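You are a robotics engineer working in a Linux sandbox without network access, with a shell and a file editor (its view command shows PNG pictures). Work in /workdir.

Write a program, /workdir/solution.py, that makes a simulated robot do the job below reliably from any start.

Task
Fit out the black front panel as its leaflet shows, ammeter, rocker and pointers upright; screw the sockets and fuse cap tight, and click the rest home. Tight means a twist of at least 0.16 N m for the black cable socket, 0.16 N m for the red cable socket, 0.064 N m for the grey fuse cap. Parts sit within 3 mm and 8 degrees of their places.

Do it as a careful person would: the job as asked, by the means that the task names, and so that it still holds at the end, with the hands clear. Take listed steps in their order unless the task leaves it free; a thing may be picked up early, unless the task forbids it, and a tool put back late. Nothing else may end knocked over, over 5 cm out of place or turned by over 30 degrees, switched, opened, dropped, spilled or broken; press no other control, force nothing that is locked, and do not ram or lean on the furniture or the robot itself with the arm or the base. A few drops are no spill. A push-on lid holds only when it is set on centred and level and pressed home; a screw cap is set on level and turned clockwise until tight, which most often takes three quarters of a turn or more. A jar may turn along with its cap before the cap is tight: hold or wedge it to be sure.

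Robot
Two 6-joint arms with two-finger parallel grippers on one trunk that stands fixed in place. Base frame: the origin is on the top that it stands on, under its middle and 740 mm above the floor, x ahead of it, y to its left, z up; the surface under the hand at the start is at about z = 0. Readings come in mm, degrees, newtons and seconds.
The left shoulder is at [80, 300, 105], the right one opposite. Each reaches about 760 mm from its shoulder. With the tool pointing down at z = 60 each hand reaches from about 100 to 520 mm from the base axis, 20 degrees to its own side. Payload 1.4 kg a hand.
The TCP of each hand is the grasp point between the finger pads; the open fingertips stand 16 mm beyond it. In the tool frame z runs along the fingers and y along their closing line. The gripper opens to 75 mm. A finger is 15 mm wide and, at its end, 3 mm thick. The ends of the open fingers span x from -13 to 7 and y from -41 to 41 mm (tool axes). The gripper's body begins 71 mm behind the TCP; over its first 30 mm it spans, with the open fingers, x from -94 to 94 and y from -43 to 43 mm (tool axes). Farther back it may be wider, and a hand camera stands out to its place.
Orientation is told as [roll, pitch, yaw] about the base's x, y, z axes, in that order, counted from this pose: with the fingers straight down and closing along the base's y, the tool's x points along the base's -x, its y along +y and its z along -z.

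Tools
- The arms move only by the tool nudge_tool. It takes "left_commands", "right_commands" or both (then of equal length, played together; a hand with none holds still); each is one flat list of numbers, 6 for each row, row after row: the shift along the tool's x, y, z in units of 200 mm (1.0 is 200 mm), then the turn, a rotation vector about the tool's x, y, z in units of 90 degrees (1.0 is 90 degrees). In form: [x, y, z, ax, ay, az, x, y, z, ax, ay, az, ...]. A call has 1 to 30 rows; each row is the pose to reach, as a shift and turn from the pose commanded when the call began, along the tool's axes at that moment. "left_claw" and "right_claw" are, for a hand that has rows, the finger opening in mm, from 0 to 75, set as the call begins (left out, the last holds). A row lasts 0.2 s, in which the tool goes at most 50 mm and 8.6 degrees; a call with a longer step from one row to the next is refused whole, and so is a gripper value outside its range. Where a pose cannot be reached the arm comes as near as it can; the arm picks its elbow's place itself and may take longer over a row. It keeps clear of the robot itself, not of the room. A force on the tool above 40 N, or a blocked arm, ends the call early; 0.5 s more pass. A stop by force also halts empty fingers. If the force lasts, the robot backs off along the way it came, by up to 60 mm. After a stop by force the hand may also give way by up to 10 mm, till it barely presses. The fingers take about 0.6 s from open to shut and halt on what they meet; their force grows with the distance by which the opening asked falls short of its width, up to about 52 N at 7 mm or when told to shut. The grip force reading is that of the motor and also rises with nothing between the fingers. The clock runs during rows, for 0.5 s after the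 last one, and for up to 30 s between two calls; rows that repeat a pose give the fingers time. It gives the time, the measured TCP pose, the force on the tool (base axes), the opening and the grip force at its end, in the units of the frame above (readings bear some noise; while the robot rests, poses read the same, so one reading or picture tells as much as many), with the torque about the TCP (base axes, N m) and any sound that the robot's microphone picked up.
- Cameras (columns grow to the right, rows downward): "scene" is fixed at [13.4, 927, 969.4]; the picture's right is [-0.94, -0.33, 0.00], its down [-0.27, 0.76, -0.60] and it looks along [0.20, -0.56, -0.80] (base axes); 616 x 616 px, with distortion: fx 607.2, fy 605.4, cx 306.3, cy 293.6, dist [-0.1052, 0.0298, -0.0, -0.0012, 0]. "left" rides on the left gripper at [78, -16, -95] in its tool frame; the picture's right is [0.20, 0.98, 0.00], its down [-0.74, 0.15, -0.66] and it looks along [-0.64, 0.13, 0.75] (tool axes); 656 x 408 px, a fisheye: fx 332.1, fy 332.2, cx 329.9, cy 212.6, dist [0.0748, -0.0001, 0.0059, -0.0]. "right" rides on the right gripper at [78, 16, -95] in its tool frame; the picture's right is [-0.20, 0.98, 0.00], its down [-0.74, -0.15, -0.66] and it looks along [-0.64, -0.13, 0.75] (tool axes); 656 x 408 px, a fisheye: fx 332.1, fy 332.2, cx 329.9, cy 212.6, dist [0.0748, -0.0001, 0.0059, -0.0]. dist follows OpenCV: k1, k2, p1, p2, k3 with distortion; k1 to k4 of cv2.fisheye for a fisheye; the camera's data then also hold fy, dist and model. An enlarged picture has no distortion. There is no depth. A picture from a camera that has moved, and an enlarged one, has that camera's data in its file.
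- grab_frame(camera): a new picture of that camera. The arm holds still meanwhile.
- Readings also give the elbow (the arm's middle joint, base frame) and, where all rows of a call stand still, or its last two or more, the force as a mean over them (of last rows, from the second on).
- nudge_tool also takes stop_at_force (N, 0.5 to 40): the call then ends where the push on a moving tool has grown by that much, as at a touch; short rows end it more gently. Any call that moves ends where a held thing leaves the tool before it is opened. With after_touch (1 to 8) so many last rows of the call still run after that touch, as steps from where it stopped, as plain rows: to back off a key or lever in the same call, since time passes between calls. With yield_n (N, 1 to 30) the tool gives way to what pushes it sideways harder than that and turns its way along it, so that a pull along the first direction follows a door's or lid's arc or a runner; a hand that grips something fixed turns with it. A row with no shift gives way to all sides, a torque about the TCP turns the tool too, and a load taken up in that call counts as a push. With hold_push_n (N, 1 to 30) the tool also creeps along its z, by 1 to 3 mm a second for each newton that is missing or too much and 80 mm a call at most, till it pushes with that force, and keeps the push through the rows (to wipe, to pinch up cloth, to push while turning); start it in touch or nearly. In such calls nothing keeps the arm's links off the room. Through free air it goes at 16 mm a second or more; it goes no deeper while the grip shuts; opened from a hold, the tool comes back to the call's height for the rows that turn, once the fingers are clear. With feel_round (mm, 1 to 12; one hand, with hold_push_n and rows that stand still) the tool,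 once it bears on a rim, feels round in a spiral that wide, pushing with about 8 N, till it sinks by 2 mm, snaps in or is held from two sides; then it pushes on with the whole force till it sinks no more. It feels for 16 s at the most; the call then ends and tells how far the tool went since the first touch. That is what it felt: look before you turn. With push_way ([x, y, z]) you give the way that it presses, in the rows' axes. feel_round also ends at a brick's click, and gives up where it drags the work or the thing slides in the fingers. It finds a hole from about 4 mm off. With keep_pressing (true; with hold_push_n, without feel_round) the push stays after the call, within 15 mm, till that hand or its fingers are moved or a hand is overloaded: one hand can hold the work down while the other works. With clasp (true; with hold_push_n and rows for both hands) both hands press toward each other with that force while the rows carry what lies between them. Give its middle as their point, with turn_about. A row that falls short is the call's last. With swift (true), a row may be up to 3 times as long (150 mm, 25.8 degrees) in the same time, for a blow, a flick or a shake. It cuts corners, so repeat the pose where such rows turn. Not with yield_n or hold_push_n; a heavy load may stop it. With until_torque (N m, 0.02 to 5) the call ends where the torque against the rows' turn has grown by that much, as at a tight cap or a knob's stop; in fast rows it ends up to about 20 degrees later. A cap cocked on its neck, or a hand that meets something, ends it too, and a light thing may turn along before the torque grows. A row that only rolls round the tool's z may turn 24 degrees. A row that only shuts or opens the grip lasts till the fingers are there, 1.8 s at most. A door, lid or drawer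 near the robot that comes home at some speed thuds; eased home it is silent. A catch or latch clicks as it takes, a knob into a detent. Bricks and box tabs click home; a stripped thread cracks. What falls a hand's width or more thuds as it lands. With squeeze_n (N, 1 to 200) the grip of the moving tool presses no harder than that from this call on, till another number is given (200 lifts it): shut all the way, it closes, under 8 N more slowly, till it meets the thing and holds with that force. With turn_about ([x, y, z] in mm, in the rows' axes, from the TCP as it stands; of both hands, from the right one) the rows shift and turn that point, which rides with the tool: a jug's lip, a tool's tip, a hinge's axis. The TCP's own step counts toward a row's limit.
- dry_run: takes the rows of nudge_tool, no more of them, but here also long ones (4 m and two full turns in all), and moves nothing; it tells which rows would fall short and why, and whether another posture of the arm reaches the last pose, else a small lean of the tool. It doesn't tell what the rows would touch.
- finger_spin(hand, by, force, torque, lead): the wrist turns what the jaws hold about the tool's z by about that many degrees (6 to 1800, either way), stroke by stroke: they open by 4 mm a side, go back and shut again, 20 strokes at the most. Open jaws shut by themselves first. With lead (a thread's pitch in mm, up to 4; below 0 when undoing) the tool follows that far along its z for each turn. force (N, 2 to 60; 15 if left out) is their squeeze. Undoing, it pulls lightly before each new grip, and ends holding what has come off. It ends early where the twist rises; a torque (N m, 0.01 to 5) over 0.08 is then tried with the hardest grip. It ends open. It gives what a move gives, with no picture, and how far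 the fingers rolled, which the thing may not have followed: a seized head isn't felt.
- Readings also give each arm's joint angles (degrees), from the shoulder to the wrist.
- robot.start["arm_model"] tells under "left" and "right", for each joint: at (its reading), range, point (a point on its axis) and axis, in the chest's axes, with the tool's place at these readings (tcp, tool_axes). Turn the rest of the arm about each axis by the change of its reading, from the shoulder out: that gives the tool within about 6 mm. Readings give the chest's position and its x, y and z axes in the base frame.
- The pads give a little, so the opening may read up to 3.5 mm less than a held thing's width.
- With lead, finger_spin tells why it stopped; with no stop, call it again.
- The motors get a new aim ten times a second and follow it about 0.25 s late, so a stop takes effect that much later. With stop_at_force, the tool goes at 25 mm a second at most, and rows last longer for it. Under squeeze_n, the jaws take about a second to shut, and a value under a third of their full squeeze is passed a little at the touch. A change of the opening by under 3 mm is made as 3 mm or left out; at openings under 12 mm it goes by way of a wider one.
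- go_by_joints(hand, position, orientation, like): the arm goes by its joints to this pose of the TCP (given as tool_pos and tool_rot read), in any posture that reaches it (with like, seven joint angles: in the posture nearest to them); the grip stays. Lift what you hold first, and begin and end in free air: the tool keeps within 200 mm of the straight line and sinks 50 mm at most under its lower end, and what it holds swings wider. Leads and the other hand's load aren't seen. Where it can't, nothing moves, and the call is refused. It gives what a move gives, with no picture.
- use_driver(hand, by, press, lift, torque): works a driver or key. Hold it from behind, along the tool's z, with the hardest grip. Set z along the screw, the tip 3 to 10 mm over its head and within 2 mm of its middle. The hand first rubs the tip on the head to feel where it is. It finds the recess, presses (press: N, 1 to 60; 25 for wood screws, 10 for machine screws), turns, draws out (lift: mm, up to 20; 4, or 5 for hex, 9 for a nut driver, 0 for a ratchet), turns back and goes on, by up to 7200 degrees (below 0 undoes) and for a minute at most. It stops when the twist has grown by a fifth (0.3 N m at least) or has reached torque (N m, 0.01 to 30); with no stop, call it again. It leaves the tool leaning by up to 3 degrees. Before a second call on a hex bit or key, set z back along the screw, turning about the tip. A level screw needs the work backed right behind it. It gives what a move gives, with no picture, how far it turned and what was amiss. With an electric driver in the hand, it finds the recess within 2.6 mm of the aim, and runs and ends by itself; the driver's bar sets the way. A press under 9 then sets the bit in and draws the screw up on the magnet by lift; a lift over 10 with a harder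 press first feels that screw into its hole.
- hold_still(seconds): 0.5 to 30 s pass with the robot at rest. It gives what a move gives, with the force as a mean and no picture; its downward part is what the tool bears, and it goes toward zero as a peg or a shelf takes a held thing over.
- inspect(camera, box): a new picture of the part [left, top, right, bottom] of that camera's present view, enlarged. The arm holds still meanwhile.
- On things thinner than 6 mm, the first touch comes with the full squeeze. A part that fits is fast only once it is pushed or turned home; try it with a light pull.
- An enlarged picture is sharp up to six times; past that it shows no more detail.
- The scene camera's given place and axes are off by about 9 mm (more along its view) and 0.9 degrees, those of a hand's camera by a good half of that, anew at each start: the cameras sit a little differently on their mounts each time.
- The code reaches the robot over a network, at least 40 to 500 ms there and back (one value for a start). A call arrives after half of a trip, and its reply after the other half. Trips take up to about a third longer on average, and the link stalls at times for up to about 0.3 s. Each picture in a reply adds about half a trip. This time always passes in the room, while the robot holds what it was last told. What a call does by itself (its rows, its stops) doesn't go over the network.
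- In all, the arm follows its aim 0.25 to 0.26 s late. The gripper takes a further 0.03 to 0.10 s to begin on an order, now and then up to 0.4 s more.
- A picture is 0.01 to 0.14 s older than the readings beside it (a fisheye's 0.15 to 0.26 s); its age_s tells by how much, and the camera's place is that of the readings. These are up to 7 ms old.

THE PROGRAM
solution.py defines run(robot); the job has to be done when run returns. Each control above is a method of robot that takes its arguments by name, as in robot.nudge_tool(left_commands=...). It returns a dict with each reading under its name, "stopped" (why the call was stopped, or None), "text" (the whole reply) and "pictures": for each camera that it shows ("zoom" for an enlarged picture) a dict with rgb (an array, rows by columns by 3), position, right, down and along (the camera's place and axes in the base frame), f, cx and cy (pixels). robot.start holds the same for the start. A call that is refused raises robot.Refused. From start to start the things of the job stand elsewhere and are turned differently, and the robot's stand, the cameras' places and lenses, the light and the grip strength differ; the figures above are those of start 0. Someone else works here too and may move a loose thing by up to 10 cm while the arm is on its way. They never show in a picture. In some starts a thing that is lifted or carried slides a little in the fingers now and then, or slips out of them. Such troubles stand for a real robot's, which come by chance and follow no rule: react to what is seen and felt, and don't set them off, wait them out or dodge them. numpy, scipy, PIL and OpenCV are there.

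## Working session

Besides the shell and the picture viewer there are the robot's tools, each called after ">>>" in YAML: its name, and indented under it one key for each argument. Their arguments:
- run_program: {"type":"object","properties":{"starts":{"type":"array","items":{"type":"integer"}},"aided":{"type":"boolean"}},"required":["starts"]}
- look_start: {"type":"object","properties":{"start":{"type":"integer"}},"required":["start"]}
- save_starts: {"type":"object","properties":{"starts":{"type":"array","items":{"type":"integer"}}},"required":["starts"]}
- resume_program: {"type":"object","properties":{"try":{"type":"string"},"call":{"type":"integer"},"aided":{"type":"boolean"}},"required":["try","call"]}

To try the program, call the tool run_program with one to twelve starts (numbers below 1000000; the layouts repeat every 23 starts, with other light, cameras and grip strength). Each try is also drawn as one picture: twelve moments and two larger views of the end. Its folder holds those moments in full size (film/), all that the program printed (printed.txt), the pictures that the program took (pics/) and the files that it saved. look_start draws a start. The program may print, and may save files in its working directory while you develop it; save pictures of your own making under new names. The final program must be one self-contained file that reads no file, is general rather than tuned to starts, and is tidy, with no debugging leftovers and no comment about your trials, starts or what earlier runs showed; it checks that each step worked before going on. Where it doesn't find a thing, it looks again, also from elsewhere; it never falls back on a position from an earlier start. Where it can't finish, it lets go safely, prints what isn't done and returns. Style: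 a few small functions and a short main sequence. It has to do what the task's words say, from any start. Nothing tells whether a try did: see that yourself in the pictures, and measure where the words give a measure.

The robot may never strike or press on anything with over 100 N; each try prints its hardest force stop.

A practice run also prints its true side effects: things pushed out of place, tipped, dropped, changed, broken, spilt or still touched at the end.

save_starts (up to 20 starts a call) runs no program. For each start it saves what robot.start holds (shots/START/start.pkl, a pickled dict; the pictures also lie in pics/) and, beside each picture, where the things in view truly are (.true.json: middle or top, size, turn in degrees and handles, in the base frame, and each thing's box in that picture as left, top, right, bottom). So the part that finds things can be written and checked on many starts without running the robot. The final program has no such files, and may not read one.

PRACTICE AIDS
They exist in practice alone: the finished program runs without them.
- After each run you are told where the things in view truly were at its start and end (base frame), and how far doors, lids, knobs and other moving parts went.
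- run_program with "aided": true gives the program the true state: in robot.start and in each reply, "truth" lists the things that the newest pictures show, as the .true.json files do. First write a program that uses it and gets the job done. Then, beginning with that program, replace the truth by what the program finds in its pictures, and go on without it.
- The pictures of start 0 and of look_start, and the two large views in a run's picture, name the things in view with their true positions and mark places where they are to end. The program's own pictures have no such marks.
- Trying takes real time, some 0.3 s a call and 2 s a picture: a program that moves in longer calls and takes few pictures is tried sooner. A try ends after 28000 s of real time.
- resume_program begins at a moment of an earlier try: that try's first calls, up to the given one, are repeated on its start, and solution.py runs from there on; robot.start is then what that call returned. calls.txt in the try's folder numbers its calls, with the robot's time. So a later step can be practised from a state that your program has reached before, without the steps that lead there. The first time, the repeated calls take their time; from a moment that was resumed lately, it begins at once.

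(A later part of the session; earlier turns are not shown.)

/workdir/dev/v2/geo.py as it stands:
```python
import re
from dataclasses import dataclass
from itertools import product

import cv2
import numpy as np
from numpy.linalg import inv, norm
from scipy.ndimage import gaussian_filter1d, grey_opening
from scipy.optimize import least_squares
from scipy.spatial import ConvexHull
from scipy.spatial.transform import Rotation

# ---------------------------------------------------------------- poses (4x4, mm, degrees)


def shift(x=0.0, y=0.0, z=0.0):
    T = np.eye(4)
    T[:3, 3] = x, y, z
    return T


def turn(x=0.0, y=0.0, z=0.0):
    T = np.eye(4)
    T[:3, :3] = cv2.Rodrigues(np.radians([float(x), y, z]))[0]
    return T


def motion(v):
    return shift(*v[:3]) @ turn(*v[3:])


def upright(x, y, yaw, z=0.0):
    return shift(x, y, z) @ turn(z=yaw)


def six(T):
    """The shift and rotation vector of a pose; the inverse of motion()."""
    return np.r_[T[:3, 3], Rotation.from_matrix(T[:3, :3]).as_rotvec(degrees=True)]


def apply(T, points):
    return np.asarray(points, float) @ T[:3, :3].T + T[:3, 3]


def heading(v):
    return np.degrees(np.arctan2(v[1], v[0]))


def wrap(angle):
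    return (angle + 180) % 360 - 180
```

```bash
cd /workdir/dev; cat geo.py kin.py vis.py
```

```text
import re
from contextlib import suppress
from dataclasses import dataclass
from itertools import groupby, product

import cv2
import numpy as np
from numpy.linalg import inv, norm
from scipy.ndimage import gaussian_filter1d, grey_opening
from scipy.optimize import least_squares
from scipy.spatial import ConvexHull
from scipy.spatial.transform import Rotation

# ---------------------------------------------------------------- poses (4x4, mm, degrees)


def shift(x=0.0, y=0.0, z=0.0):
    T = np.eye(4)
    T[:3, 3] = x, y, z
    return T


def turn(x=0.0, y=0.0, z=0.0):
    T = np.eye(4)
    T[:3, :3] = cv2.Rodrigues(np.radians([float(x), y, z]))[0]
    return T


def motion(v):
    return shift(*v[:3]) @ turn(*v[3:])


def upright(x, y, yaw, z=0.0):
    return shift(x, y, z) @ turn(z=yaw)


def six(T):
    """The shift and rotation vector of a pose; the inverse of motion()."""
    return np.r_[T[:3, 3], Rotation.from_matrix(T[:3, :3]).as_rotvec(degrees=True)]


def apply(T, points):
    return np.asarray(points, float) @ T[:3, :3].T + T[:3, 3]


def heading(v):
    return np.degrees(np.arctan2(v[1], v[0]))


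def wrap(angle):
    return (angle + 180) % 360 - 180


# ---------------------------------------------------------------- the left arm's kinematics

FOOT = np.array([60.0, 300.0, 105.0])
# Each joint: its offset from the joint before, its axis, its reading in the straight posture.
JOINTS = [(FOOT, (0, 0, -1), 0), ((20, 0, 0), (0, 1, 0), 0), ((0, 0, 264), (0, 1, 0), 90),
          ((245, 0, 60), (0, 1, 0), 0), ((74, 0, 0), (0, 0, 1), 90), ((0, 0, 0), (-1, 0, 0), 0)]
LOWEST, HIGHEST = np.array([-148, -88, 2, -88, 2, -118]), np.array([173, 118, 175, 88, 178, 118])
STIFFNESS = np.array([80, 80, 80, 10, 10, 10])  # N m per radian
TOOL = shift(166.3, 0, -44) @ turn(y=90)
DOWN = turn(y=180)


def links(q):
    frames, T = [], np.eye(4)
    for (offset, axis, straight), angle in zip(JOINTS, q):
        T = T @ shift(*offset) @ turn(*np.multiply(axis, angle - straight))
        frames.append(T)
    return frames


def tool_at(q):
    return links(q)[-1] @ TOOL


def joints_for(T):
    """The joint angles for a tool pose (elbow up); NaN where it is out of reach."""
    wrist = (T @ inv(TOOL))[:3, 3] - FOOT
    swing = heading(wrist)
    wrist, z = apply(turn(z=-swing), [wrist, T[:3, 2]])
    pitch = np.radians(90 + wrap(heading((z[0], -z[2])) - 90))
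    out, up = wrist[0] - 20 - 74 * np.cos(pitch), wrist[2] + 74 * np.sin(pitch)
    span = np.hypot(out, up)
    cosine = (span ** 2 + 264 ** 2 - 245 ** 2 - 60 ** 2) / (2 * span * 264)
    if abs(cosine) > 1:
        return np.full(6, np.nan)
    lean = np.arctan2(out, up) - np.arccos(cosine)
    fore = np.arctan2(264 * np.cos(lean) - up, out - 264 * np.sin(lean)) + np.arctan2(60, 245)
    q = np.r_[-swing, np.degrees([lean, fore - lean + np.pi / 2, pitch - fore, np.arccos(-z[1])]), 0]
    q[5] = -heading((inv(tool_at(q)) @ T)[:3, 0])
    return q


def slack_of(q):
    """Degrees to the nearest joint limit."""
    return np.nan_to_num(np.minimum(q - LOWEST, HIGHEST - q).min(), nan=-90)


def loads(q):
    """The torque of gravity on each joint, in N m."""
    frames = links(q)
    masses = [(mass, apply(T, centre)) for T, mass, centre in zip(
        frames, (0, 1.3, 0.9, 0.46, 0.35, 0.55),
        ((0, 0, 0), (0, 0, 132), (122, 0, 54), (55, 0, 54), (35, 0, 0), (75, 0, 0)))]
    torques = []
    for k, (T, (_, axis, _)) in enumerate(zip(frames, JOINTS)):
        lever = sum(mass * (centre - T[:3, 3]) for mass, centre in masses[k:])
        axis = T[:3, :3] @ axis
        torques.append(0.00981 * (axis[1] * lever[0] - axis[0] * lever[1]))
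    return np.array(torques)


def pushing(T, point, force):
    """The aim that makes the soft arm, held at pose T, push on a point with a force."""
    q = joints_for(T)
    torques = [frame[:3, :3] @ axis @ np.cross(point - frame[:3, 3], force) / 1000
               for frame, (_, axis, _) in zip(links(q), JOINTS)]
    return tool_at(q + np.degrees(torques / STIFFNESS))


def downward(position, yaw, tilt=0.0):
    """A tool pose with the fingers down; tilt leans them away from the camera's side."""
    return shift(*position) @ turn(z=yaw) @ turn(y=-tilt) @ DOWN


def read_tool(reply):
    T = shift(*reply["left_tool_pos"])
    T[:3, :3] = Rotation.from_euler("xyz", reply["left_tool_rot"], degrees=True).as_matrix()
    return T @ DOWN


def read_camera(picture):
    T = shift(*picture["position"])
    axes = np.array([picture["right"], picture["down"], picture["along"]], float).T
    T[:3, :3] = Rotation.from_matrix(axes).as_matrix()
    return T


# ---------------------------------------------------------------- shapes


def circle(diameter, z, x=0.0, y=0.0, n=32):
    a = np.linspace(0, 2 * np.pi, n, endpoint=False)
    return np.c_[x + diameter / 2 * np.cos(a), y + diameter / 2 * np.sin(a), np.full(n, z)]


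def oblong(length, width, z, x=0.0, y=0.0):
    return np.array([[x + i * length / 2, y + j * width / 2, z]
                     for i, j in ((1, 1), (-1, 1), (-1, -1), (1, -1))])


def lathe(*rings):
    return np.vstack([circle(*ring) for ring in rings])


def block(length, width, low, high, x=0.0, y=0.0):
    return np.vstack([oblong(length, width, z, x, y) for z in (low, high)])


def trace(a, b, step):
    """Points along the line from a to b, each with the line's direction."""
    n = max(1, round(norm(b - a) / step))
    points = a + np.outer((np.arange(n) + 0.5) / n, b - a)
    return np.c_[points, np.tile((b - a) / norm(b - a), (n, 1))]


class Shape:
    """Coloured convex solids, with outlines and white strokes drawn on faces that look up."""

    def __init__(self, solids, outlines=(), strokes=(), step=1.5):
        self.solids, self.corners = solids, np.vstack([points for _, points in solids])
        self.middle = (self.corners.min(0) + self.corners.max(0)) / 2
        self.radius = norm(self.corners - self.middle, axis=1).max()
        self.planes, edges = [], []
        for _, points in solids:
            hull = ConvexHull(points)
            self.planes.append(np.unique(hull.equations.round(4), axis=0))
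            normal = hull.equations[:, :3]
            for face, k in np.ndindex(*hull.neighbors.shape):
                other = hull.neighbors[face, k]
                bend = normal[face] @ normal[other]
                if other > face and bend < 0.9999:
                    ends = points[np.delete(hull.simplices[face], k)]
                    edges += [[*s, *normal[face], *normal[other], bend < 0.85, 0]
                              for s in trace(*ends, step)]
        sides = [(a, b, 0) for loop in outlines for a, b in zip(loop, np.roll(loop, 1, 0))]
        for a, b, white in sides + [(a, b, 1) for a, b in np.array(strokes, float)]:
            edges += [[*s, 0, 0, 1, 0, 0, 1, 1, white] for s in trace(a, b, step)]
        self.edges = np.array(edges)

    def hits(self, eye, points, margin=0.0):
        """For each solid, the share of the way from eye to each point at which it is met."""
        found = []
        for planes in self.planes:
            rate = (points - eye) @ planes[:, :3].T + 1e-12
            share = -(planes[:, :3] @ eye + planes[:, 3] - margin) / rate
            enter = np.where(rate < 0, share, 0).max(1)
            found.append(np.where(enter < np.where(rate > 0, share, 9).min(1), enter, np.inf))
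        return np.array(found)

    def seen_edges(self, eye):
        e = self.edges
        one, other = (((eye - e[:, :3]) * e[:, k:k + 3]).sum(1) > 0 for k in (6, 9))
        e = e[(one != other) | (one & (e[:, 12] > 0))]
        return e[self.hits(eye, e[:, :3], -0.05).min(0) > 1]


# ---------------------------------------------------------------- pictures


def to_pixels(lens, points):
    """Where points, given in the camera's own axes, appear in its picture."""
    side = norm(points[..., :2], axis=-1, keepdims=True) + 1e-9
    if "dist" in lens:
        angle = np.arctan2(side, points[..., 2:])
        radius = angle * np.polyval([*lens["dist"][3::-1], 1], angle ** 2)
    else:
        radius = side / np.maximum(points[..., 2:], 1e-3)
    focal = lens["f"], lens.get("fy", lens["f"])
    return points[..., :2] / side * radius * focal + (lens["cx"], lens["cy"])


class View:
    """A picture, the pose of its camera and the (shape, pose) pairs that block its sight."""

    def __init__(self, picture, camera, screens=()):
        self.lens, self.camera, self.screens = picture, camera, []
        self.rgb = cv2.GaussianBlur(picture["rgb"].astype(np.float32), (0, 0), 0.7)
        self.clear = np.pad(np.ones(np.subtract(self.rgb.shape[:2], 2), np.float32), 1)
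        for shape, pose in screens:
            self.screen(shape, pose)

    def screen(self, shape, pose):
        self.screens.append((shape, pose))
        self.cover(shape, pose)

    def cover(self, shape, pose):
        """Strikes what a shape hides out of the map of clear pixels."""
        for _, points in shape.solids:
            points = apply(inv(self.camera) @ pose, points)
            chords = np.linspace(points[:, None], points[None], 9).reshape(-1, 3)
            chords = chords[chords[:, 2] > 0.2 * norm(chords, axis=1)]
            if len(chords):
                hull = cv2.convexHull(np.int32(to_pixels(self.lens, chords)))
                cv2.fillConvexPoly(self.clear, hull, 0)
                cv2.polylines(self.clear, [hull], True, 0, int(self.lens["f"] / 60))

    @property
    def table(self):
        """The colour of the table: that of most of the plain, lighter pixels."""
        rgb = self.rgb[::6, ::6][self.clear[::6, ::6] > 0]
        light = rgb.min(1)
        return np.median(rgb[light >= np.percentile(light, 40)], 0)

    def pixels(self, points):
        return to_pixels(self.lens, apply(inv(self.camera), points))

    def sample(self, pixels, image=None):
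        maps = pixels.astype(np.float32)
        return cv2.remap(self.rgb if image is None else image, maps[..., 0], maps[..., 1],
                         cv2.INTER_LINEAR, borderMode=cv2.BORDER_REPLICATE)

    def shows(self, points):
        u = self.pixels(points)
        seen = ((u > 3) & (u < np.array(self.rgb.shape[1::-1]) - 4)).all(1)
        for shape, pose in self.screens:
            back = inv(pose)
            seen &= shape.hits(apply(back, self.camera[:3, 3]), apply(back, points), 1.5).min(0) > 1
        return seen

    def edges(self, shape, pose):
        """Visible edge points of a shape, their pixels, normals and which are white strokes."""
        e = shape.seen_edges((inv(pose) @ self.camera)[:3, 3])
        e = e[self.shows(apply(pose, e[:, :3]))]
        u = self.pixels(apply(pose, e[:, :3]))
        along = self.pixels(apply(pose, e[:, :3] + 0.1 * e[:, 3:6])) - u
        across = along[:, ::-1] * (1, -1) / (norm(along, axis=1, keepdims=True) + 1e-9)
        return e[:, :3], u, across, e[:, 13] > 0

    def scale(self, pose):
        """Pixels to the millimetre at a pose."""
        return self.lens["f"] / norm(pose[:3, 3] - self.camera[:3, 3])


def match_edges(view, shape, pose, reach):
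    """Looks across each visible edge, up to reach mm, for where the picture has it."""
    points, u, across, white = view.edges(shape, pose)
    if len(points) < 8:
        return None
    scale = view.scale(pose)
    span = max(reach * scale, 2.0)
    steps = np.arange(-int(2 * span + 3 * scale) - 8, int(2 * span + 3 * scale) + 9) / 2
    profile = np.sqrt(view.sample(u[:, None] + steps[:, None] * across[:, None]) + 10)
    blur = 2 * max(0.8, span / 10)
    strength = norm(gaussian_filter1d(profile, blur, 1, order=1), axis=2) * blur
    line = gaussian_filter1d(profile.min(2), 2 * max(0.6, 0.4 * scale), 1)
    line -= grey_opening(line, size=(1, int(2 * max(6, 3.5 * scale)) | 1))
    strength[white] = line[white] / 2
    left, peak, right = strength[:, :-2], strength[:, 1:-1], strength[:, 2:]
    steps = steps[1:-1]
    peaks = peak * ((peak >= left) & (peak > right) & (abs(steps) <= span))
    best = np.arange(len(u)), (np.sqrt(peaks) * np.exp(-(steps / span) ** 2)).argmax(1)
    bulge = (right - left)[best] / np.maximum(2 * peak - left - right, 1e-6)[best]
    offset = steps[best[1]] + np.clip(bulge, -1, 1) / 4
    weight = peaks[best] ** 2 / (peaks[best] ** 2 + 0.25 ** 2)
    return points, across, (u * across).sum(1) + offset, weight, max(span / 4, 0.5)


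def align(view, shape, start, slack, tries=1500):
    """The pose near start whose white strokes best cover the picture's, by a narrowing search."""
    rng, size = np.random.default_rng(0), view.scale(start)
    grey = np.sqrt(view.rgb.min(2) + 10)
    ground = cv2.morphologyEx(grey, cv2.MORPH_OPEN, np.ones((int(max(6, 4 * size)) | 1,) * 2))
    marks = (grey - ground > 1) & (ground < 0.85 * np.percentile(grey, 95))
    gap = cv2.distanceTransform((~marks).astype(np.uint8), cv2.DIST_L2, 3) / size
    eye = (inv(start) @ view.camera)[:3, 3]
    for width in (1, 0.5, 0.3, 0.2, 0.12, 0.07, 0.04):
        points, u, _, white = view.edges(shape, start)
        if white.sum() < 8:
            break
        slopes = np.array([view.pixels(apply(start @ motion(probe), points[white])) - u[white]
                           for probe in np.eye(6) * 0.01]) / 0.01
        moves = rng.normal(size=(tries, 6)) * slack * width
        moves[0] = 0
        far = view.sample(u[white] + np.tensordot(moves, slopes, 1), gap)
        start = start @ motion(moves[np.minimum(far, 1 + 5 * width).mean(1).argmin()])
    return start


def fit(view, shape, start, slack, axes=np.eye(4), reaches=(2, 1.3, 0.8, 0.5, 0.4)):
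    """Lays a shape onto a picture's edges, near start (slack: six spreads along and about axes).

    Returns its pose and the share of its visible edges that the picture bears out."""
    pivot = shift(*apply(start, shape.middle) - axes[:3, 3]) @ axes
    x, support, local = np.zeros(6), 0.0, inv(pivot) @ start
    for reach in reaches:
        matches = match_edges(view, shape, pivot @ motion(x) @ local, reach)
        if matches is None:
            return start, 0.0
        points, across, aim, weight, spread = matches
        errors = np.array([(view.pixels(apply(pivot @ motion(x + probe) @ local, points))
                            * across).sum(1) - aim for probe in np.eye(7, 6, -1) * 0.01]) / spread
        error, slope = errors[0], (errors[1:] - errors[0]).T / 0.01
        prior, change = np.diag(10 / np.square(slack)), np.zeros(6)
        for _ in range(6):
            trust = weight / (1 + (error + slope @ change) ** 2)
            change = -np.linalg.solve((slope.T * trust) @ slope + prior,
                                      (slope.T * trust) @ error + prior @ x)
        x += change
        support = np.mean(weight * (abs(error + slope @ change) < 2))
    return pivot @ motion(x) @ local, support
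```

```bash
cd /workdir/dev; cat models.py parts.py match.py arm.py
```

```text
PANEL_TOP = 50.0


def panel_shape():
    dots = [(-2 + r * np.cos(a), y + r * np.sin(a)) for y, r in ((54, 22), (-4, 18))
            for a in np.radians(np.arange(-120, 121, 24))] + [(-103, 60), (-103, -60)]
    strokes = [((x - i, y - j, 0), (x + i, y + j, 0)) for x, y in dots
               for i, j in ((0.1, 0), (0, 0.1))]
    strokes += [((x, -82, 0), (x, 82, 0)) for x in (108.7, -34.8)]
    strokes += [((-28, y, 0), (102, y, 0)) for y in (88.8, -88.8)]
    outlines = [circle(20.3, 0, 72, y, 16) for y in (-22, -64)]
    return Shape([("dark", block(230, 190, -20, 0))], outlines, strokes, step=4)


def finger_shape(side):
    sections = [(16, -4.5, 7, 0, 3), (-10, -27.5, 7.3, 0.5, 7), (-33, -45, 9, 1, 11),
                (-56, -94, 11, 0, 25), (-80, -94, 11, 0, 27)]
    rings = [[(x, side * y, z) for x in s[:2] for y in s[2:]] for z, *s in sections]
    return Shape([("dark", np.array(a + b, float)) for a, b in zip(rings, rings[1:])])


PANEL = panel_shape()
# The panel's base, its clamps and the rack beside it, in the panel's frame.
FIXTURE = Shape([(None, points) for points in (
    block(230, 190, -20, 0), block(262, 231, -50, -40), block(141, 37, -50, -36, y=-170),
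    *(block(21, 22, -40, 5, x, y) for x in (-95, 95) for y in (-101, 101)))], step=50)
# The left arm's foot and the trunk, in the base frame.
STAND = Shape([(None, block(74, 204, 0, 20, 60, 300)), (None, lathe((70, 0), (70, 130)) + FOOT * (1, 1, 0)),
               (None, lathe((120, 0), (120, 400)))], step=50)
FINGERS = {side: finger_shape(side) for side in (1, -1)}
# ---------------------------------------------------------------- the parts


@dataclass(eq=False)
class Part:
    """A part's own frame has its origin under its middle, z up and x to the panel's top."""

    name: str
    shape: Shape
    seat: tuple          # its origin in the panel's frame when it is home
    travel: float        # how far it goes in from the first touch
    grip: float          # the height at which the pads take it
    widths: tuple        # across its y and x there; one width if it is round
    rests: tuple         # the tilts in which it lies still, the usual ones first
    usual: int = 1       # how many of those are usual
    mark: tuple = ()     # points that are light and points that are darker when it is upright
    lean: int = 15       # the most that the tool may lean from its axis to fit it
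    slim: bool = False   # it can be swung round between the pads
    dip: float = 9.0     # how far it is tilted to find its hole
    cup: bool = False    # it goes over its seat, not into it
    twist: float = 0.0   # N m, if it is screwed in
    catch: bool = True   # it clicks when it is pressed home

    @property
    def square(self):
        return len(self.widths) > 1

    @property
    def height(self):
        return self.shape.corners[:, 2].max()

    def middle(self, pose):
        return apply(pose, self.shape.middle)

    def resting(self, x, y, yaw, tilt):
        T = upright(0, 0, yaw) @ turn(*tilt) @ shift(*-self.shape.middle)
        return shift(x, y, -apply(T, self.shape.corners)[:, 2].min()) @ T

    def lies(self, x, y, rests):
        """The poses in which it may lie at a place, as far as they look different."""
        for tilt in rests:
            symmetry = 360 if 0 < max(tilt) < 180 else 90 * len(set(self.widths)) * (len(self.widths) - 1)
            for yaw in range(0, symmetry or 1, 15):
                yield self.resting(x, y, yaw, tilt)


def stroke(x0, x1, ys, z):
    return [(x, y, z) for x in np.linspace(x0, x1, 6) for y in ys]


def lens(colour, y):
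    shape = Shape([("dark", lathe((7.9, 0), (9.8, 1), (9.8, 13.1))), (None, lathe((15.7, 13.1), (15.7, 15.2))),
                   (colour, lathe((13.8, 15.2), (13.8, 25.5), (11.3, 28.2), (3, 29.9)))], step=0.8)
    return Part(f"{colour} lens", shape, (72, y, -12.5), 12.5, 23.5, (14,), ((0, 95), (0, 0)), slim=True, dip=12)


def knob(colour, size, top, y):
    body = 0.85 * size
    shape = Shape([("dark", lathe((size, 0), (size, 3.2))),
                   ("dark", lathe((body, 3.2), (body, 18), (0.77 * size, 20.4))),
                   (colour, lathe((top, 20.4), (top, 21.2)))],
                  [oblong(top / 2, 2.6, 21.6, top / 4 + 1)], step=0.8)
    mark = stroke(3, top / 2 - 1.5, [0], 21.6), stroke(3, top / 2 - 1.5, (-2.6, 2.6), 21.2)
    return Part(f"{colour} knob", shape, (-2, y, 3), 12, 11, (body,), ((0, 0), (0, 99), (0, 180)), mark=mark, cup=True)


def socket(name, colour, y):
    shape = Shape([("yellow", lathe((22, 0), (22, 15))), (colour, lathe((36.3, 15), (36.3, 17.1))),
                   (colour, lathe((33.4, 17.1), (33.4, 30.9))), ("yellow", lathe((16.7, 30.9), (16.7, 32.6)))],
                  [circle(11, 33.3, n=24)], step=1)
    return Part(name, shape, (-75, y, -15), 15, 24, (33.4,), ((0, 0), (0, 65), (0, 95), (0, 180)), lean=0, twist=0.16)


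METER = Shape([("dark", block(44, 44, 0, 22)),
               ("pale", np.vstack([block(49, 49, 22, 34.6), block(52, 49, 23, 33.1), block(49, 52, 23, 33.1)]))],
              [oblong(45.5, 46, 34.8, -0.3), oblong(10, 46, 34.8, -18)])
KEY = shift(z=31.8) @ turn(y=5.7)
ROCKER = Shape([("dark", block(27, 19, 0, 18)), ("dark", block(32, 24, 18, 28)),
                ("red", np.vstack([oblong(25, 17, 28), apply(KEY, oblong(25, 17, 0))]))], step=1)
FUSE = Shape([("metal", lathe((8, 0), (10, 1), (10, 9))), ("pale", lathe((9.5, 9), (9.5, 29.5))),
              ("metal", lathe((10, 29.5), (10, 37))), (None, lathe((10, 37), (8, 38)))], step=0.8)
CAP = Shape([("dark", lathe((21.6, 0), (21.6, 19.4)))], step=0.8)

PARTS = [  # in the leaflet's order
    Part("ammeter", METER, (68, 45, -22), 22, 28, (52, 52), ((0, 0), (0, 81), (0, 180)),
         mark=(stroke(15, 21, (-18, 0, 18), 35), stroke(-21, -15, (-18, 0, 18), 35)), dip=7),
    Part("rocker", ROCKER, (2, -62, -18), 18, 23.5, (24, 32), ((0, 0), (82, 0), (0, 82), (0, 180)), 2,
         mark=(stroke(-7.5, -4.5, (-2.8, 2.8), 32.5), stroke(4.5, 7.5, (-2.8, 2.8), 31.3)), dip=11),
    lens("green", -22), lens("yellow", -64),
    socket("black socket", "dark", 60), socket("red socket", "red", -60),
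    Part("fuse", FUSE, (-75, 0, -16.5), 24.5, 31, (10,), ((0, 0), (0, 90)), slim=True, dip=12, catch=False),
    Part("fuse cap", CAP, (-75, 0, 8), 14, 12, (21.6,), ((0, 0), (0, 90)), lean=0, dip=6, cup=True, twist=0.064),
    knob("red", 36, 25.4, 54), knob("blue", 28, 19.4, -4)]
# ---------------------------------------------------------------- recognising parts

HUES = {"red": 2, "yellow": 46, "green": 138, "blue": 224}


def ramp(value, zero, one):
    return np.clip((value - zero) / (one - zero), 0, 1)


def colour_maps(rgb):
    """How well each pixel, given relative to the table's colour, suits each colour's name."""
    red, green, blue = np.moveaxis(rgb, -1, 0)
    hue, top = heading((2 * red - green - blue, 1.732 * (green - blue))), rgb.max(-1)
    vivid = ramp((top - rgb.min(-1)) / (top + 0.15), 0.14, 0.3)
    maps = {name: vivid * ramp(abs(wrap(hue - own)), 32, 16) for name, own in HUES.items()}
    maps["dark"] = (1 - vivid) * ramp(top, 0.72, 0.5)
    maps["pale"] = 1 - vivid - maps["dark"]
    maps["metal"] = (1 - vivid) * ramp(top, 0.95, 0.82) * ramp(top, 0.2, 0.35)
    maps["round"] = maps["pale"] * ramp(top, 1.3, 1.15)
    return maps


def edge_maps(image, faint):
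    """Two maps that hold each edge's direction, and its strength up to one."""
    dx, dy = (cv2.Sobel(image, -1, *order, scale=1 / 8) for order in ((1, 0), (0, 1)))
    power = (dx * dx + dy * dy).sum(2) + faint ** 2
    return (dx * dx - dy * dy).sum(2) / power, (2 * dx * dy).sum(2) / power


class Patch:
    """The piece of a view round a point, set square to the line of sight."""

    def __init__(self, view, point, radius):
        self.view, self.eye, sight = view, view.camera[:3, 3], point - view.camera[:3, 3]
        side = np.cross(view.camera[:3, 1], sight)
        self.axes = np.array([a / norm(a) for a in (side, np.cross(sight, side), sight)])
        self.fine = np.clip(0.8 * view.scale(shift(*point)), 0.8, 1.6)
        self.focal, self.half = self.fine * norm(sight), int(radius * self.fine)
        steps = np.arange(-2 * self.half, 2 * self.half + 1) / (2 * self.fine)
        pixels = view.pixels(point + np.dstack(np.meshgrid(steps, steps)) @ self.axes[:2])
        self.rgb = cv2.pyrDown(view.sample(pixels))
        self.clear = view.sample(pixels[::2, ::2], view.clear)
        lit = self.rgb[self.clear > 0.5] / view.table
        lit = np.clip(np.percentile(lit.min(1), 65), 0.6, 1.5) if len(lit) else 1
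        self.rgb /= np.float32(view.table * lit)
        self.colours = colour_maps(self.rgb)
        self.edges = edge_maps(np.sqrt(self.rgb + 0.05), 0.022)

    def pixels(self, points):
        local = (points - self.eye) @ self.axes.T
        return local[..., :2] / local[..., 2:] * self.focal + self.half

    def paint(self, shape, pose):
        """A small picture of a shape, as one mask for each colour, and that picture's corner."""
        u, level = self.pixels(apply(pose, shape.corners)), apply(inv(pose), self.eye)[2]
        corner = np.floor(u.min(0) - 4 * self.fine)
        size = np.ceil(u.max(0) + 4 * self.fine - corner).astype(int)
        names = list(dict.fromkeys(colour for colour, _ in shape.solids))
        label = np.zeros(size[::-1] * 3, np.uint8)
        for colour, points in sorted(shape.solids, key=lambda s: -abs(s[1][:, 2].mean() - level)):
            hull = np.int32(16 * (3 * (self.pixels(apply(pose, points)) - corner) + 1))
            cv2.fillConvexPoly(label, cv2.convexHull(hull), 1 + names.index(colour), shift=4)
        return {name: cv2.resize(np.float32(label == k), size, interpolation=cv2.INTER_AREA)
                for k, name in enumerate(["round", *names])}, corner

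    def match(self, shape, pose, axes, reach=25):
        """How well a shape suits the patch, and its best pose, slid along two given axes."""
        masks, corner = self.paint(shape, pose)
        if max(masks["round"].shape) > len(self.rgb):
            return 0.0, pose

        def total(image, mask):
            return cv2.matchTemplate(np.float32(image * self.clear), mask, cv2.TM_CCORR)

        def mean(found, mask, unseen):
            spare = 0.1 * mask.sum() + 12 * self.fine
            return (found + unseen * spare) / (total(1, mask) + spare)

        drawn = edge_maps(cv2.GaussianBlur(np.dstack(list(masks.values())), (0, 0), 0.6), 0.25)
        outline = mean(sum(map(total, self.edges, drawn)), np.hypot(*drawn), 0)
        rim = cv2.dilate(1 - masks["round"], np.ones((int(7 * self.fine) | 1,) * 2))
        masks["round"] *= rim
        colours = [mean(total(self.colours[name], mask), mask, 0.6)
                   for name, mask in masks.items() if name]
        score = outline * (np.mean(colours, 0) + np.min(colours, 0)) / 2
        rows, columns = np.indices(score.shape)
        near = np.hypot(columns - corner[0], rows - corner[1]) < reach * self.fine
        _, best, _, place = cv2.minMaxLoc(score * near)
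        middle = apply(pose, shape.middle)
        slope = self.pixels(middle + axes) - self.pixels(middle)
        return best, shift(*np.linalg.solve(slope.T, place - corner) @ axes) @ pose
# ---------------------------------------------------------------- the arm

# What the readings miss: joint offsets (6), sag (4), the camera's seat (6), the foot's seat (3).
USUAL_ERRORS = np.r_[np.zeros(6), 0.04, 0.04, 0.55, 0.4, np.zeros(9)]
ERROR_SPREADS = np.r_[0.01, 0.5, 0.5, 3, 3, 3, 0.04, 0.04, 0.25, 0.25,
                      6, 6, 6, 0.3, 0.3, 0.3, 2, 0.3, 0.3]
CAMERA = np.array([78, -16, -95])
CRUISE = 140
ROW = np.array([200, 200, 200, 90, 90, 90])


class Mishap(Exception):
    """A step did not go as it should."""


def bend(q, errors):
    return errors[:6] + np.r_[0, errors[6:10], 0] * loads(q)


def footing(errors):
    return motion([0, 0, *errors[16:], 0])


def true_tool(read, errors):
    q = joints_for(read)
    return footing(errors) @ tool_at(q + bend(q, errors))


def line(a, b, step=45.0, angle=7.5):
    """Poses from a (left out) straight to b."""
    v = six(inv(a) @ b)
    n = int(max(norm(v[:3]) / step, norm(v[3:]) / angle)) + 1
    return [a @ motion(v * k / n) for k in range(1, n + 1)]


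def path(stops, *steps):
    return [T for a, b in zip(stops, stops[1:]) for T in line(a, b, *steps)]


def raised(T, fence=np.inf):
    """The joint angles of a pose at cruising height, over T or as near as reach and a fence allow."""
    up = shift(z=max(CRUISE - T[2, 3], 0)) @ T
    out = np.r_[T[:2, 3] - FOOT[:2], 0]
    for share in np.linspace(0, 1, 11):
        pose = shift(*out * share * (300 / norm(out) - 1)) @ up
        q = joints_for(pose)
        if 30 < q[2] < 150 and pose[0, 3] < fence and (norm(out) > 200 or share > 0.35):
            break
    return np.clip(q, LOWEST + 5, HIGHEST - 5)


def gaze(target, distance, lean=0, side=0, spin=0):
    """A tool pose with the target in the camera's clear view, nearer or leaning more if need be."""
    for nearer, more in np.ndindex(12, 8):
        T = shift(*target) @ turn(z=heading(target - FOOT)) @ turn(y=-lean - 3 * more)
        aim = CAMERA + max(distance - 12 * nearer, 170) * np.array([-0.4, 0.1, 0.91])
        T = T @ turn(x=side) @ turn(z=spin) @ DOWN @ shift(*-aim)
        q = joints_for(T)
        if slack_of(q) > 5 and q[1] > -48 and q[2] > 20:
            return T
    return tool_at(raised(downward(target, heading(target - FOOT))))


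class Arm:
    """The left arm, addressed by where its fingers truly are."""

    def __init__(self, robot):
        self.robot, self.errors, self.sightings, self.snaps = robot, USUAL_ERRORS, [], 0
        self.fence = np.inf  # the hand cruises on the near side of this x
        self.lens = robot.start["pictures"]["left"]
        self.mount = inv(read_tool(robot.start)) @ read_camera(self.lens)
        self.heed(robot.start)

    def heed(self, reply):
        self.reply, self.width = reply, reply["left_width"]
        self.read = self.sent = read_tool(reply)
        self.snaps += len(re.findall("heard:.*(?:snap|click)", reply["text"]))
        return reply

    @property
    def pose(self):
        return true_tool(self.read, self.errors)

    @property
    def aim(self):
        """Where the tool would be if nothing held it up."""
        return true_tool(self.sent, self.errors)

    @property
    def camera(self):
        return self.pose @ self.mount @ motion(self.errors[10:16])

    def orders(self, poses):
        """The poses to ask for so that the tool truly gets to the given ones."""
        joints = [joints_for(inv(footing(self.errors)) @ T) for T in poses]
        joints = [np.clip(q - bend(q, self.errors), LOWEST + 1, HIGHEST - 1) for q in joints]
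        return [tool_at(q) for q in joints if np.isfinite(q).all()]

    def rows(self, orders):
        return np.ravel([six(inv(self.sent) @ T) / ROW for T in orders]).tolist()

    def follow(self, poses, touching=False, **options):
        """Runs through poses and tells whether it stopped early, as asked.

        In touch the soft arm lags behind its aim, which is then kept."""
        orders = self.orders(poses)
        while orders:
            steps = path([self.sent, *orders], 49, 8.5)
            steps, orders = steps[:30], steps[30:]
            try:
                stop = self.heed(self.robot.nudge_tool(left_commands=self.rows(steps), **options))["stopped"]
            except self.robot.Refused as refusal:
                raise Mishap(refusal) from refusal
            if stop and "asked" in stop:
                return True
            if stop:
                raise Mishap(stop)
            if touching:
                self.sent = steps[-1]
        return False

    def slide(self, *stops, step=5, **options):
        """Goes slowly through poses, in touch with something."""
        self.follow(path([self.aim, *stops], step, 3) + [stops[-1]], True, **options)

    def grip(self, opening, **options):
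        self.follow([self.aim] * 3, True, left_claw=float(min(opening, 75)), **options)

    def move(self, goal, within=np.inf):
        """Goes straight to a pose, then trims what the soft joints leave over."""
        for limit in (16, 10, 10):
            self.follow(line(self.aim, goal, 25) + [goal])
            gap = norm(self.pose[:3, 3] - goal[:3, 3])
            if gap < within:
                return
            if gap > limit:
                raise Mishap("the hand is held up")

    def travel(self, goal, **options):
        """Goes up to cruising height, across and down to a pose."""
        start, end = raised(self.aim, self.fence), raised(goal, self.fence)
        across = map(tool_at, np.linspace(start, end, int(abs(end - start).max() / 5) + 2))
        self.follow(path([self.aim, *across, goal]) + [goal], **options)

    def can_reach(self, *poses):
        """Asks the robot about poses near its own body, which it would stop short of."""
        if all(norm(T[:2, 3] - FOOT[:2]) > 230 and norm(T[:2, 3]) > 260 for T in poses):
            return True
        rows = self.rows(self.orders(poses))
        return bool(rows) and "fall short" not in self.robot.dry_run(left_commands=rows)["text"]

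    def look(self, target=None, radius=45):
        """The hand camera's whole view, or an enlarged one of a ball round the target."""
        if target is None:
            picture = self.robot.grab_frame(camera="left")["pictures"]["left"]
        else:
            point, size = apply(inv(self.camera), target), np.array(self.lens["rgb"].shape[1::-1])
            half = np.clip(self.lens["f"] * radius / norm(point), 55, 200)
            middle = np.clip(to_pixels(self.lens, point), half, size - half)
            box = [int(v) for v in (*(middle - half), *(middle + half))]
            picture = self.robot.inspect(camera="left", box=box)["pictures"]["zoom"]
        fingers = [(FINGERS[side], self.pose @ shift(y=side * self.width / 2)) for side in FINGERS]
        return View(picture, self.camera, fingers)

    def calibrate(self, panel):
        """Fits the arm's errors to all sightings of the panel and returns the panel's pose."""
        def misfit(x):
            errors, back = x[3:], inv(upright(*x[:3], PANEL_TOP))
            mount = self.mount @ motion(errors[10:16])
            gaps = [six(inv(seen) @ back @ true_tool(read, errors) @ mount)
                    for read, seen in self.sightings]
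            return np.r_[np.ravel(np.array(gaps) / (0.6, 0.6, 0.5, 0.15, 0.15, 0.15)),
                         (errors - USUAL_ERRORS) / ERROR_SPREADS]

        start = np.r_[panel[:2, 3], heading(panel[:, 0]), self.errors]
        x = least_squares(misfit, start, loss="soft_l1", ftol=1e-4).x
        self.errors = x[3:]
        return upright(*x[:3], PANEL_TOP)
```

```bash
cd /workdir/dev; cat panel.py bench.py
```

```text
# ---------------------------------------------------------------- the panel

PANEL_VIEWS = [(290, 10, 0, 0), (200, 0, 0, 0), (210, 0, -20, 75), (210, 25, 5, 90),
               (250, 10, 20, 30), (200, 0, 15, -70), (220, 25, -10, -80), (240, 25, -15, 0)]


def darkest_patch(view):
    """Where a dark slab of the panel's size lies on the lighter table."""
    xs, ys = np.arange(0, 700, 4.0), np.arange(0, 800, 4.0)
    cells = np.stack(np.meshgrid(xs, ys, [PANEL_TOP], indexing="ij"), -1).reshape(-1, 3)
    seen = view.shows(cells).reshape(len(xs), -1)
    grey = view.sample(view.pixels(cells).reshape(len(xs), -1, 2)).max(2)
    dark = np.where(grey < 0.62 * np.percentile(grey[seen], 75), 1.0, -1.0) * seen
    inner, outer = (cv2.boxFilter(dark, -1, size, normalize=False) for size in ((47, 57), (67, 77)))
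    score = (2 * inner - outer) * np.outer(abs(xs - 330) < 130, abs(ys - 400) < 200)
    i, j = np.unravel_index(score.argmax(), dark.shape)
    return shift(xs[i], ys[j], PANEL_TOP)


def sight_panel(arm, view, guess, doubt):
    """Fits the panel near a guess that may be off by doubt mm; a good fit counts as a sighting."""
    rng, best = np.random.default_rng(0), (guess, 0.0)
    for k in range(1 + int(doubt / 2)):
        start = guess @ shift(*rng.normal(size=2) * doubt * min(k, 1))
        start = align(view, PANEL, start, doubt * np.array([1, 1, 0.4, 0.17, 0.17, 0.17]))
        found = fit(view, PANEL, start, (30, 30, 20, 6, 6, 6), reaches=(3, 2, 1.5, 1, 0.5, 0.5))
        best = max(best, found, key=lambda pair: pair[1])
        if best[1] > 0.72:
            break
    note("panel", six(best[0]), best[1], k)
    if best[1] < 0.6:
        return None
    arm.sightings.append((arm.read, inv(best[0]) @ view.camera))
    return best[0]


def find_panel(arm):
    """Finds the panel, and calibrates the arm by looking at it from several sides."""
    panel, middle = None, np.array([330, 400, PANEL_TOP])
    for stance in PANEL_VIEWS * 2:
        arm.travel(gaze(middle, *stance), left_claw=75)
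        view = arm.look()
        guess = darkest_patch(view) if panel is None else panel
        seen = sight_panel(arm, view, guess, 16 / (1 + len(arm.sightings)))
        if seen is not None:
            panel = arm.calibrate(seen)
            middle = panel[:3, 3]
        if len(arm.sightings) == len(PANEL_VIEWS):
            break
    if len(arm.sightings) < 4:
        raise Mishap("the panel is not to be found")
    return panel
# ---------------------------------------------------------------- the loose parts on the table

FLAT = np.eye(3)[:2]
ON_TABLE = (4, 4, 0.7, 1, 1, 10)
TABLE = np.stack(np.meshgrid(np.arange(20, 640, 4.0), np.arange(-180, 820, 4.0), 12.0,
                             indexing="ij"), -1)[:, :, 0]
# Bearing and range from the arm's foot, then the stance of the look.
SURVEY = [(-50, 200, 280, -5), (-42, 420, 350, 10), (-15, 470, 350, 10), (15, 260, 330, 0, -20, 90),
          (45, 430, 350, 10), (65, 220, 280, -5), (0, 170, 280, -5)]
LEAFLET_SLOPE = 1.95


def outlooks(panel, swing):
    """The tool poses for a survey: over the open table, and along the panel's two sides."""
    poses = [gaze(apply(upright(*FOOT[:2], bearing + swing), (out, 0, 0)), *stance)
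             for bearing, out, *stance in SURVEY]
    for place, side in ((3, -1), (5, 1)):
        target = apply(panel, (30, 140 * side, -PANEL_TOP))
        poses.insert(place, gaze(target, 300, 0, 0, swing - 12 * side - heading(target - FOOT)))
    return poses


def find_leaflet(views, panel):
    """The middle of the foot of the white leaflet behind the panel, from the light inside its rim."""
    rim = [(up / LEAFLET_SLOPE, 210 * side, up, 0, -side, 0) for side in (1, -1) for up in range(6, 150, 6)]
    rim += [(0, y, 0, 0.46, 0, 0.89) for y in range(-200, 201, 16)]
    edge, inward = np.hsplit(np.array(rim), 2)
    poses = [panel @ upright(*place, -PANEL_TOP)
             for place in product(range(129, 170, 3), range(-60, 121, 3), range(-4, 5))]
    points = np.array([apply(T, np.vstack([edge + 3 * inward, edge - 3 * inward])) for T in poses])
    score = 0
    for view in views:
        u = view.pixels(points)
        inside, outside = np.hsplit(np.log((view.sample(u).min(2) + 5) / view.table.min()), 2)
        seen = np.minimum(*np.hsplit(view.sample(u, view.clear), 2))
        score += (seen * ramp(inside, -0.4, -0.1) * np.clip(inside - outside, -0.05, 0.15)).sum(1)
    return poses[np.argmax(score)]


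def leaflet_heights(points, panel, leaflet):
    """How high the panel's leaflet, and that of the next station, stand over places on the table."""
    ours, theirs = (apply(inv(T), points) for T in (leaflet, panel @ shift(160, -575)))
    return np.maximum(*(np.clip(LEAFLET_SLOPE * (p[..., 0] + 6), 0, 270) * (abs(p[..., 1]) < 215)
                        for p in (ours, theirs)))


def things_in(views, panel, leaflet):
    """The places on the table where most views show something other than its plain top."""
    busy = []
    for view in views:
        image = np.sqrt(view.rgb / view.table + 0.05)
        size = int(view.lens["f"] / 16) | 1
        plain = cv2.medianBlur(np.uint8(np.clip(image * 150, 0, 255)), 2 * size + 1) / 150
        odd = np.float32(ramp(norm(image - plain, axis=2), 0.05, 0.3)) * view.clear
        odd, u = cv2.GaussianBlur(odd, (0, 0), size / 7), view.pixels(TABLE)
        seen = (norm(TABLE - view.camera[:3, 3], axis=2) < 520) & (view.sample(u, view.clear) > 0.9)
        busy.append(np.ma.masked_where(~seen, view.sample(u, odd)))
    busy = np.ma.median(np.ma.stack(busy), 0).filled(0)
    x, y, _ = np.moveaxis(apply(inv(panel), TABLE), -1, 0)
    busy[(abs(x) < 133) & (abs(y) < 117) | (leaflet_heights(TABLE, panel, leaflet) > 0)] = 0
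    busy = cv2.GaussianBlur(busy, (0, 0), 1.5)
    return TABLE[(busy == cv2.dilate(busy, np.ones((7, 7)))) & (busy > 0.05)]


def best_match(patch, shape, poses, axes=FLAT, reach=25):
    return max((patch.match(shape, pose, axes, reach) for pose in poses), key=lambda pair: pair[0])


def identify(views, place, parts, wanted):
    """For each part, how well it suits the thing at a place, and its pose there."""
    def worth(view):
        rings = view.pixels(place + lathe((12, 0), (40, 0)))[None]
        return view.scale(shift(*place)) * (view.sample(rings, view.clear).mean() - 0.3)

    patches = [Patch(view, place, 72) for view in sorted(views, key=worth)[:-4:-1] if worth(view) > 0]
    shown = {hue for hue in HUES for patch in patches if patch.colours[hue].sum() > 20}
    for part in parts if patches else ():
        if part.name.split()[0] not in HUES.keys() - shown:
            poses = part.lies(*place[:2], part.rests if part is wanted else part.rests[:part.usual])
            score, pose = best_match(patches[0], part.shape, poses, reach=max(25, part.shape.radius))
            scores = [patch.match(part.shape, pose, FLAT, 6)[0] for patch in patches[1:]]
            yield np.mean([score, *scores]), part, oriented(patches[0].view, part, pose)


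def oriented(view, part, pose):
    """The pose, turned about the part's own axis to where its mark shows best."""
    if not part.mark or pose[2, 2] < 0.4:
        return pose
    step = 90 * len(set(part.widths)) if part.square else 1
    poses = [pose @ turn(z=angle) for angle in range(0, 360, step)]
    light, dark = (view.sample(view.pixels(np.array([apply(T, points) for T in poses]))).min(2).mean(1)
                   for points in part.mark)
    return poses[np.argmax(light - dark)]


class Bench:
    """What is known of the table: the panel, the leaflet, the parts still loose and other things."""

    def __init__(self, arm, panel):
        self.arm, self.panel, self.leaflet = arm, panel, None
        self.loose, self.places, self.things, self.guesses = list(PARTS), {}, [], []
        arm.fence = panel[0, 3] + 115

    def look(self, *aim):
        view = self.arm.look(*aim)
        view.screen(FIXTURE, self.panel)
        view.cover(STAND, np.eye(4))
        return view

    def seat(self, part):
        return self.panel @ shift(*part.seat)

    def hides(self, eye, points):
        """For each point, whether the panel or the rack stands between it and an eye."""
        back = inv(self.panel)
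        return FIXTURE.hits(apply(back, eye), apply(back, points)).min(0) < 1

    def possible(self, match):
        """Whether a match puts its part on the open table."""
        middle = match[1].middle(match[2]) * (1, 1, 0)
        return not self.hides(middle + (0, 0, 99), [middle + (0, 0, 1)]).any()

    def survey(self, wanted=None, swing=0):
        """Looks over the whole table and notes which part each thing on it may be."""
        views = []
        for pose in outlooks(self.panel, swing):
            self.arm.travel(pose, left_claw=0)
            views.append(self.look())
        self.leaflet = find_leaflet(views, self.panel)
        note("leaflet", six(inv(self.panel) @ self.leaflet))
        self.things, self.places = things_in(views, self.panel, self.leaflet), {}
        ours = [place for place in self.things if apply(inv(self.panel), place)[1] > -385]
        self.guesses = [match for place in ours for match in identify(views, place, self.loose, wanted)
                        if self.possible(match)]
        self.assign()

    def assign(self):
        """Gives each loose part that has no place the best of the guesses left."""
        for score, part, pose in sorted(self.guesses, key=lambda match: -match[0]):
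            taken = [p.middle(T) for p, T in self.places.items()]
            free = all(norm(part.middle(pose) - place) > 22 for place in taken)
            if score > 0.13 and free and part in self.loose and part not in self.places:
                self.places[part] = pose
                note("guess", part.name, score, part.middle(pose), pose[2, 2], heading(pose[:, 0]))
        taken = [p.middle(T) for p, T in self.places.items()]
        self.things = [place for place in self.things if all(norm(place - p) > 48 for p in taken)]

    def vantage(self, part):
        """The tool pose from which a part shows best."""
        pose, relief = self.places[part], Relief(self, part)
        corners = apply(pose, part.shape.corners * (1.3, 1.3, 1)) + (0, 0, 2)
        poses = [gaze(part.middle(pose), 230, 0, side, spin) for side, spin in
                 ((0, 0), (0, 45), (0, -45), (18, 0), (-18, 0), (0, 90), (0, -90))]
        return min(poses, key=lambda T: min(relief.cost(T, 75), 99) + 3 * abs(T[2, 1])
                   + 40 * self.hides(apply(T, CAMERA), corners).mean())

    def measure(self, part):
        """Takes a close look at a part; where it is not, that place is given up."""
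        self.arm.travel(self.vantage(part), left_claw=75)
        place = part.middle(self.places.pop(part))
        self.guesses = [(score, p, T) for score, p, T in self.guesses
                        if p is not part or norm(p.middle(T) - place) > 25]
        view = self.look(place, 60)
        found = sorted(filter(self.possible, identify([view], place, self.loose, part)), key=lambda match: -match[0])
        note("measure", part.name, [(p.name, round(float(s), 2)) for s, p, _ in found[:3]])
        for score, seen, pose in found:
            if seen is part and score > max(0.25, 0.85 * found[0][0]):
                pose, support = fit(view, part.shape, pose, ON_TABLE)
                note("  at", apply(inv(self.panel), part.middle(pose)), "low", apply(pose, part.shape.corners)[:, 2].min(), "tilt", pose[2, 2], "yaw", heading(oriented(view, part, pose)[:, 0]), support)
                show(view, part.shape, oriented(view, part, pose), part)
                if support > 0.2:
                    self.places[part] = oriented(view, part, pose)
        return part in self.places

    def confirm(self, part):
        """The pose of a part, seen from just over it if it shows; it must not have moved much."""
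        pose = self.places[part]
        view = self.look(part.middle(pose), 60)
        note("shows", view.shows(apply(pose, part.shape.corners)).mean())
        if view.shows(apply(pose, part.shape.corners)).mean() < 0.45:
            return pose
        score, pose = Patch(view, part.middle(pose), 72).match(part.shape, pose, FLAT, 12)
        pose, support = fit(view, part.shape, pose, ON_TABLE)
        note("confirm", part.middle(pose) - part.middle(self.places[part]), six(inv(self.places[part]) @ pose)[3:], score, support)
        show(view, part.shape, pose, part)
        if score < 0.15 or support < 0.2:
            raise Mishap(f"the {part.name} is not where it was")
        self.places[part] = pose
        return pose

    def find(self, part):
        """Looks at the places where a part may be, and over the whole table when they run out."""
        for swing in (None, 0, 12, -12):
            if swing is not None:
                self.survey(part, swing)
            for _ in range(3):
                if part in self.places and self.measure(part):
                    return self.places[part]
                self.assign()
        raise Mishap(f"the {part.name} is not to be found")
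```

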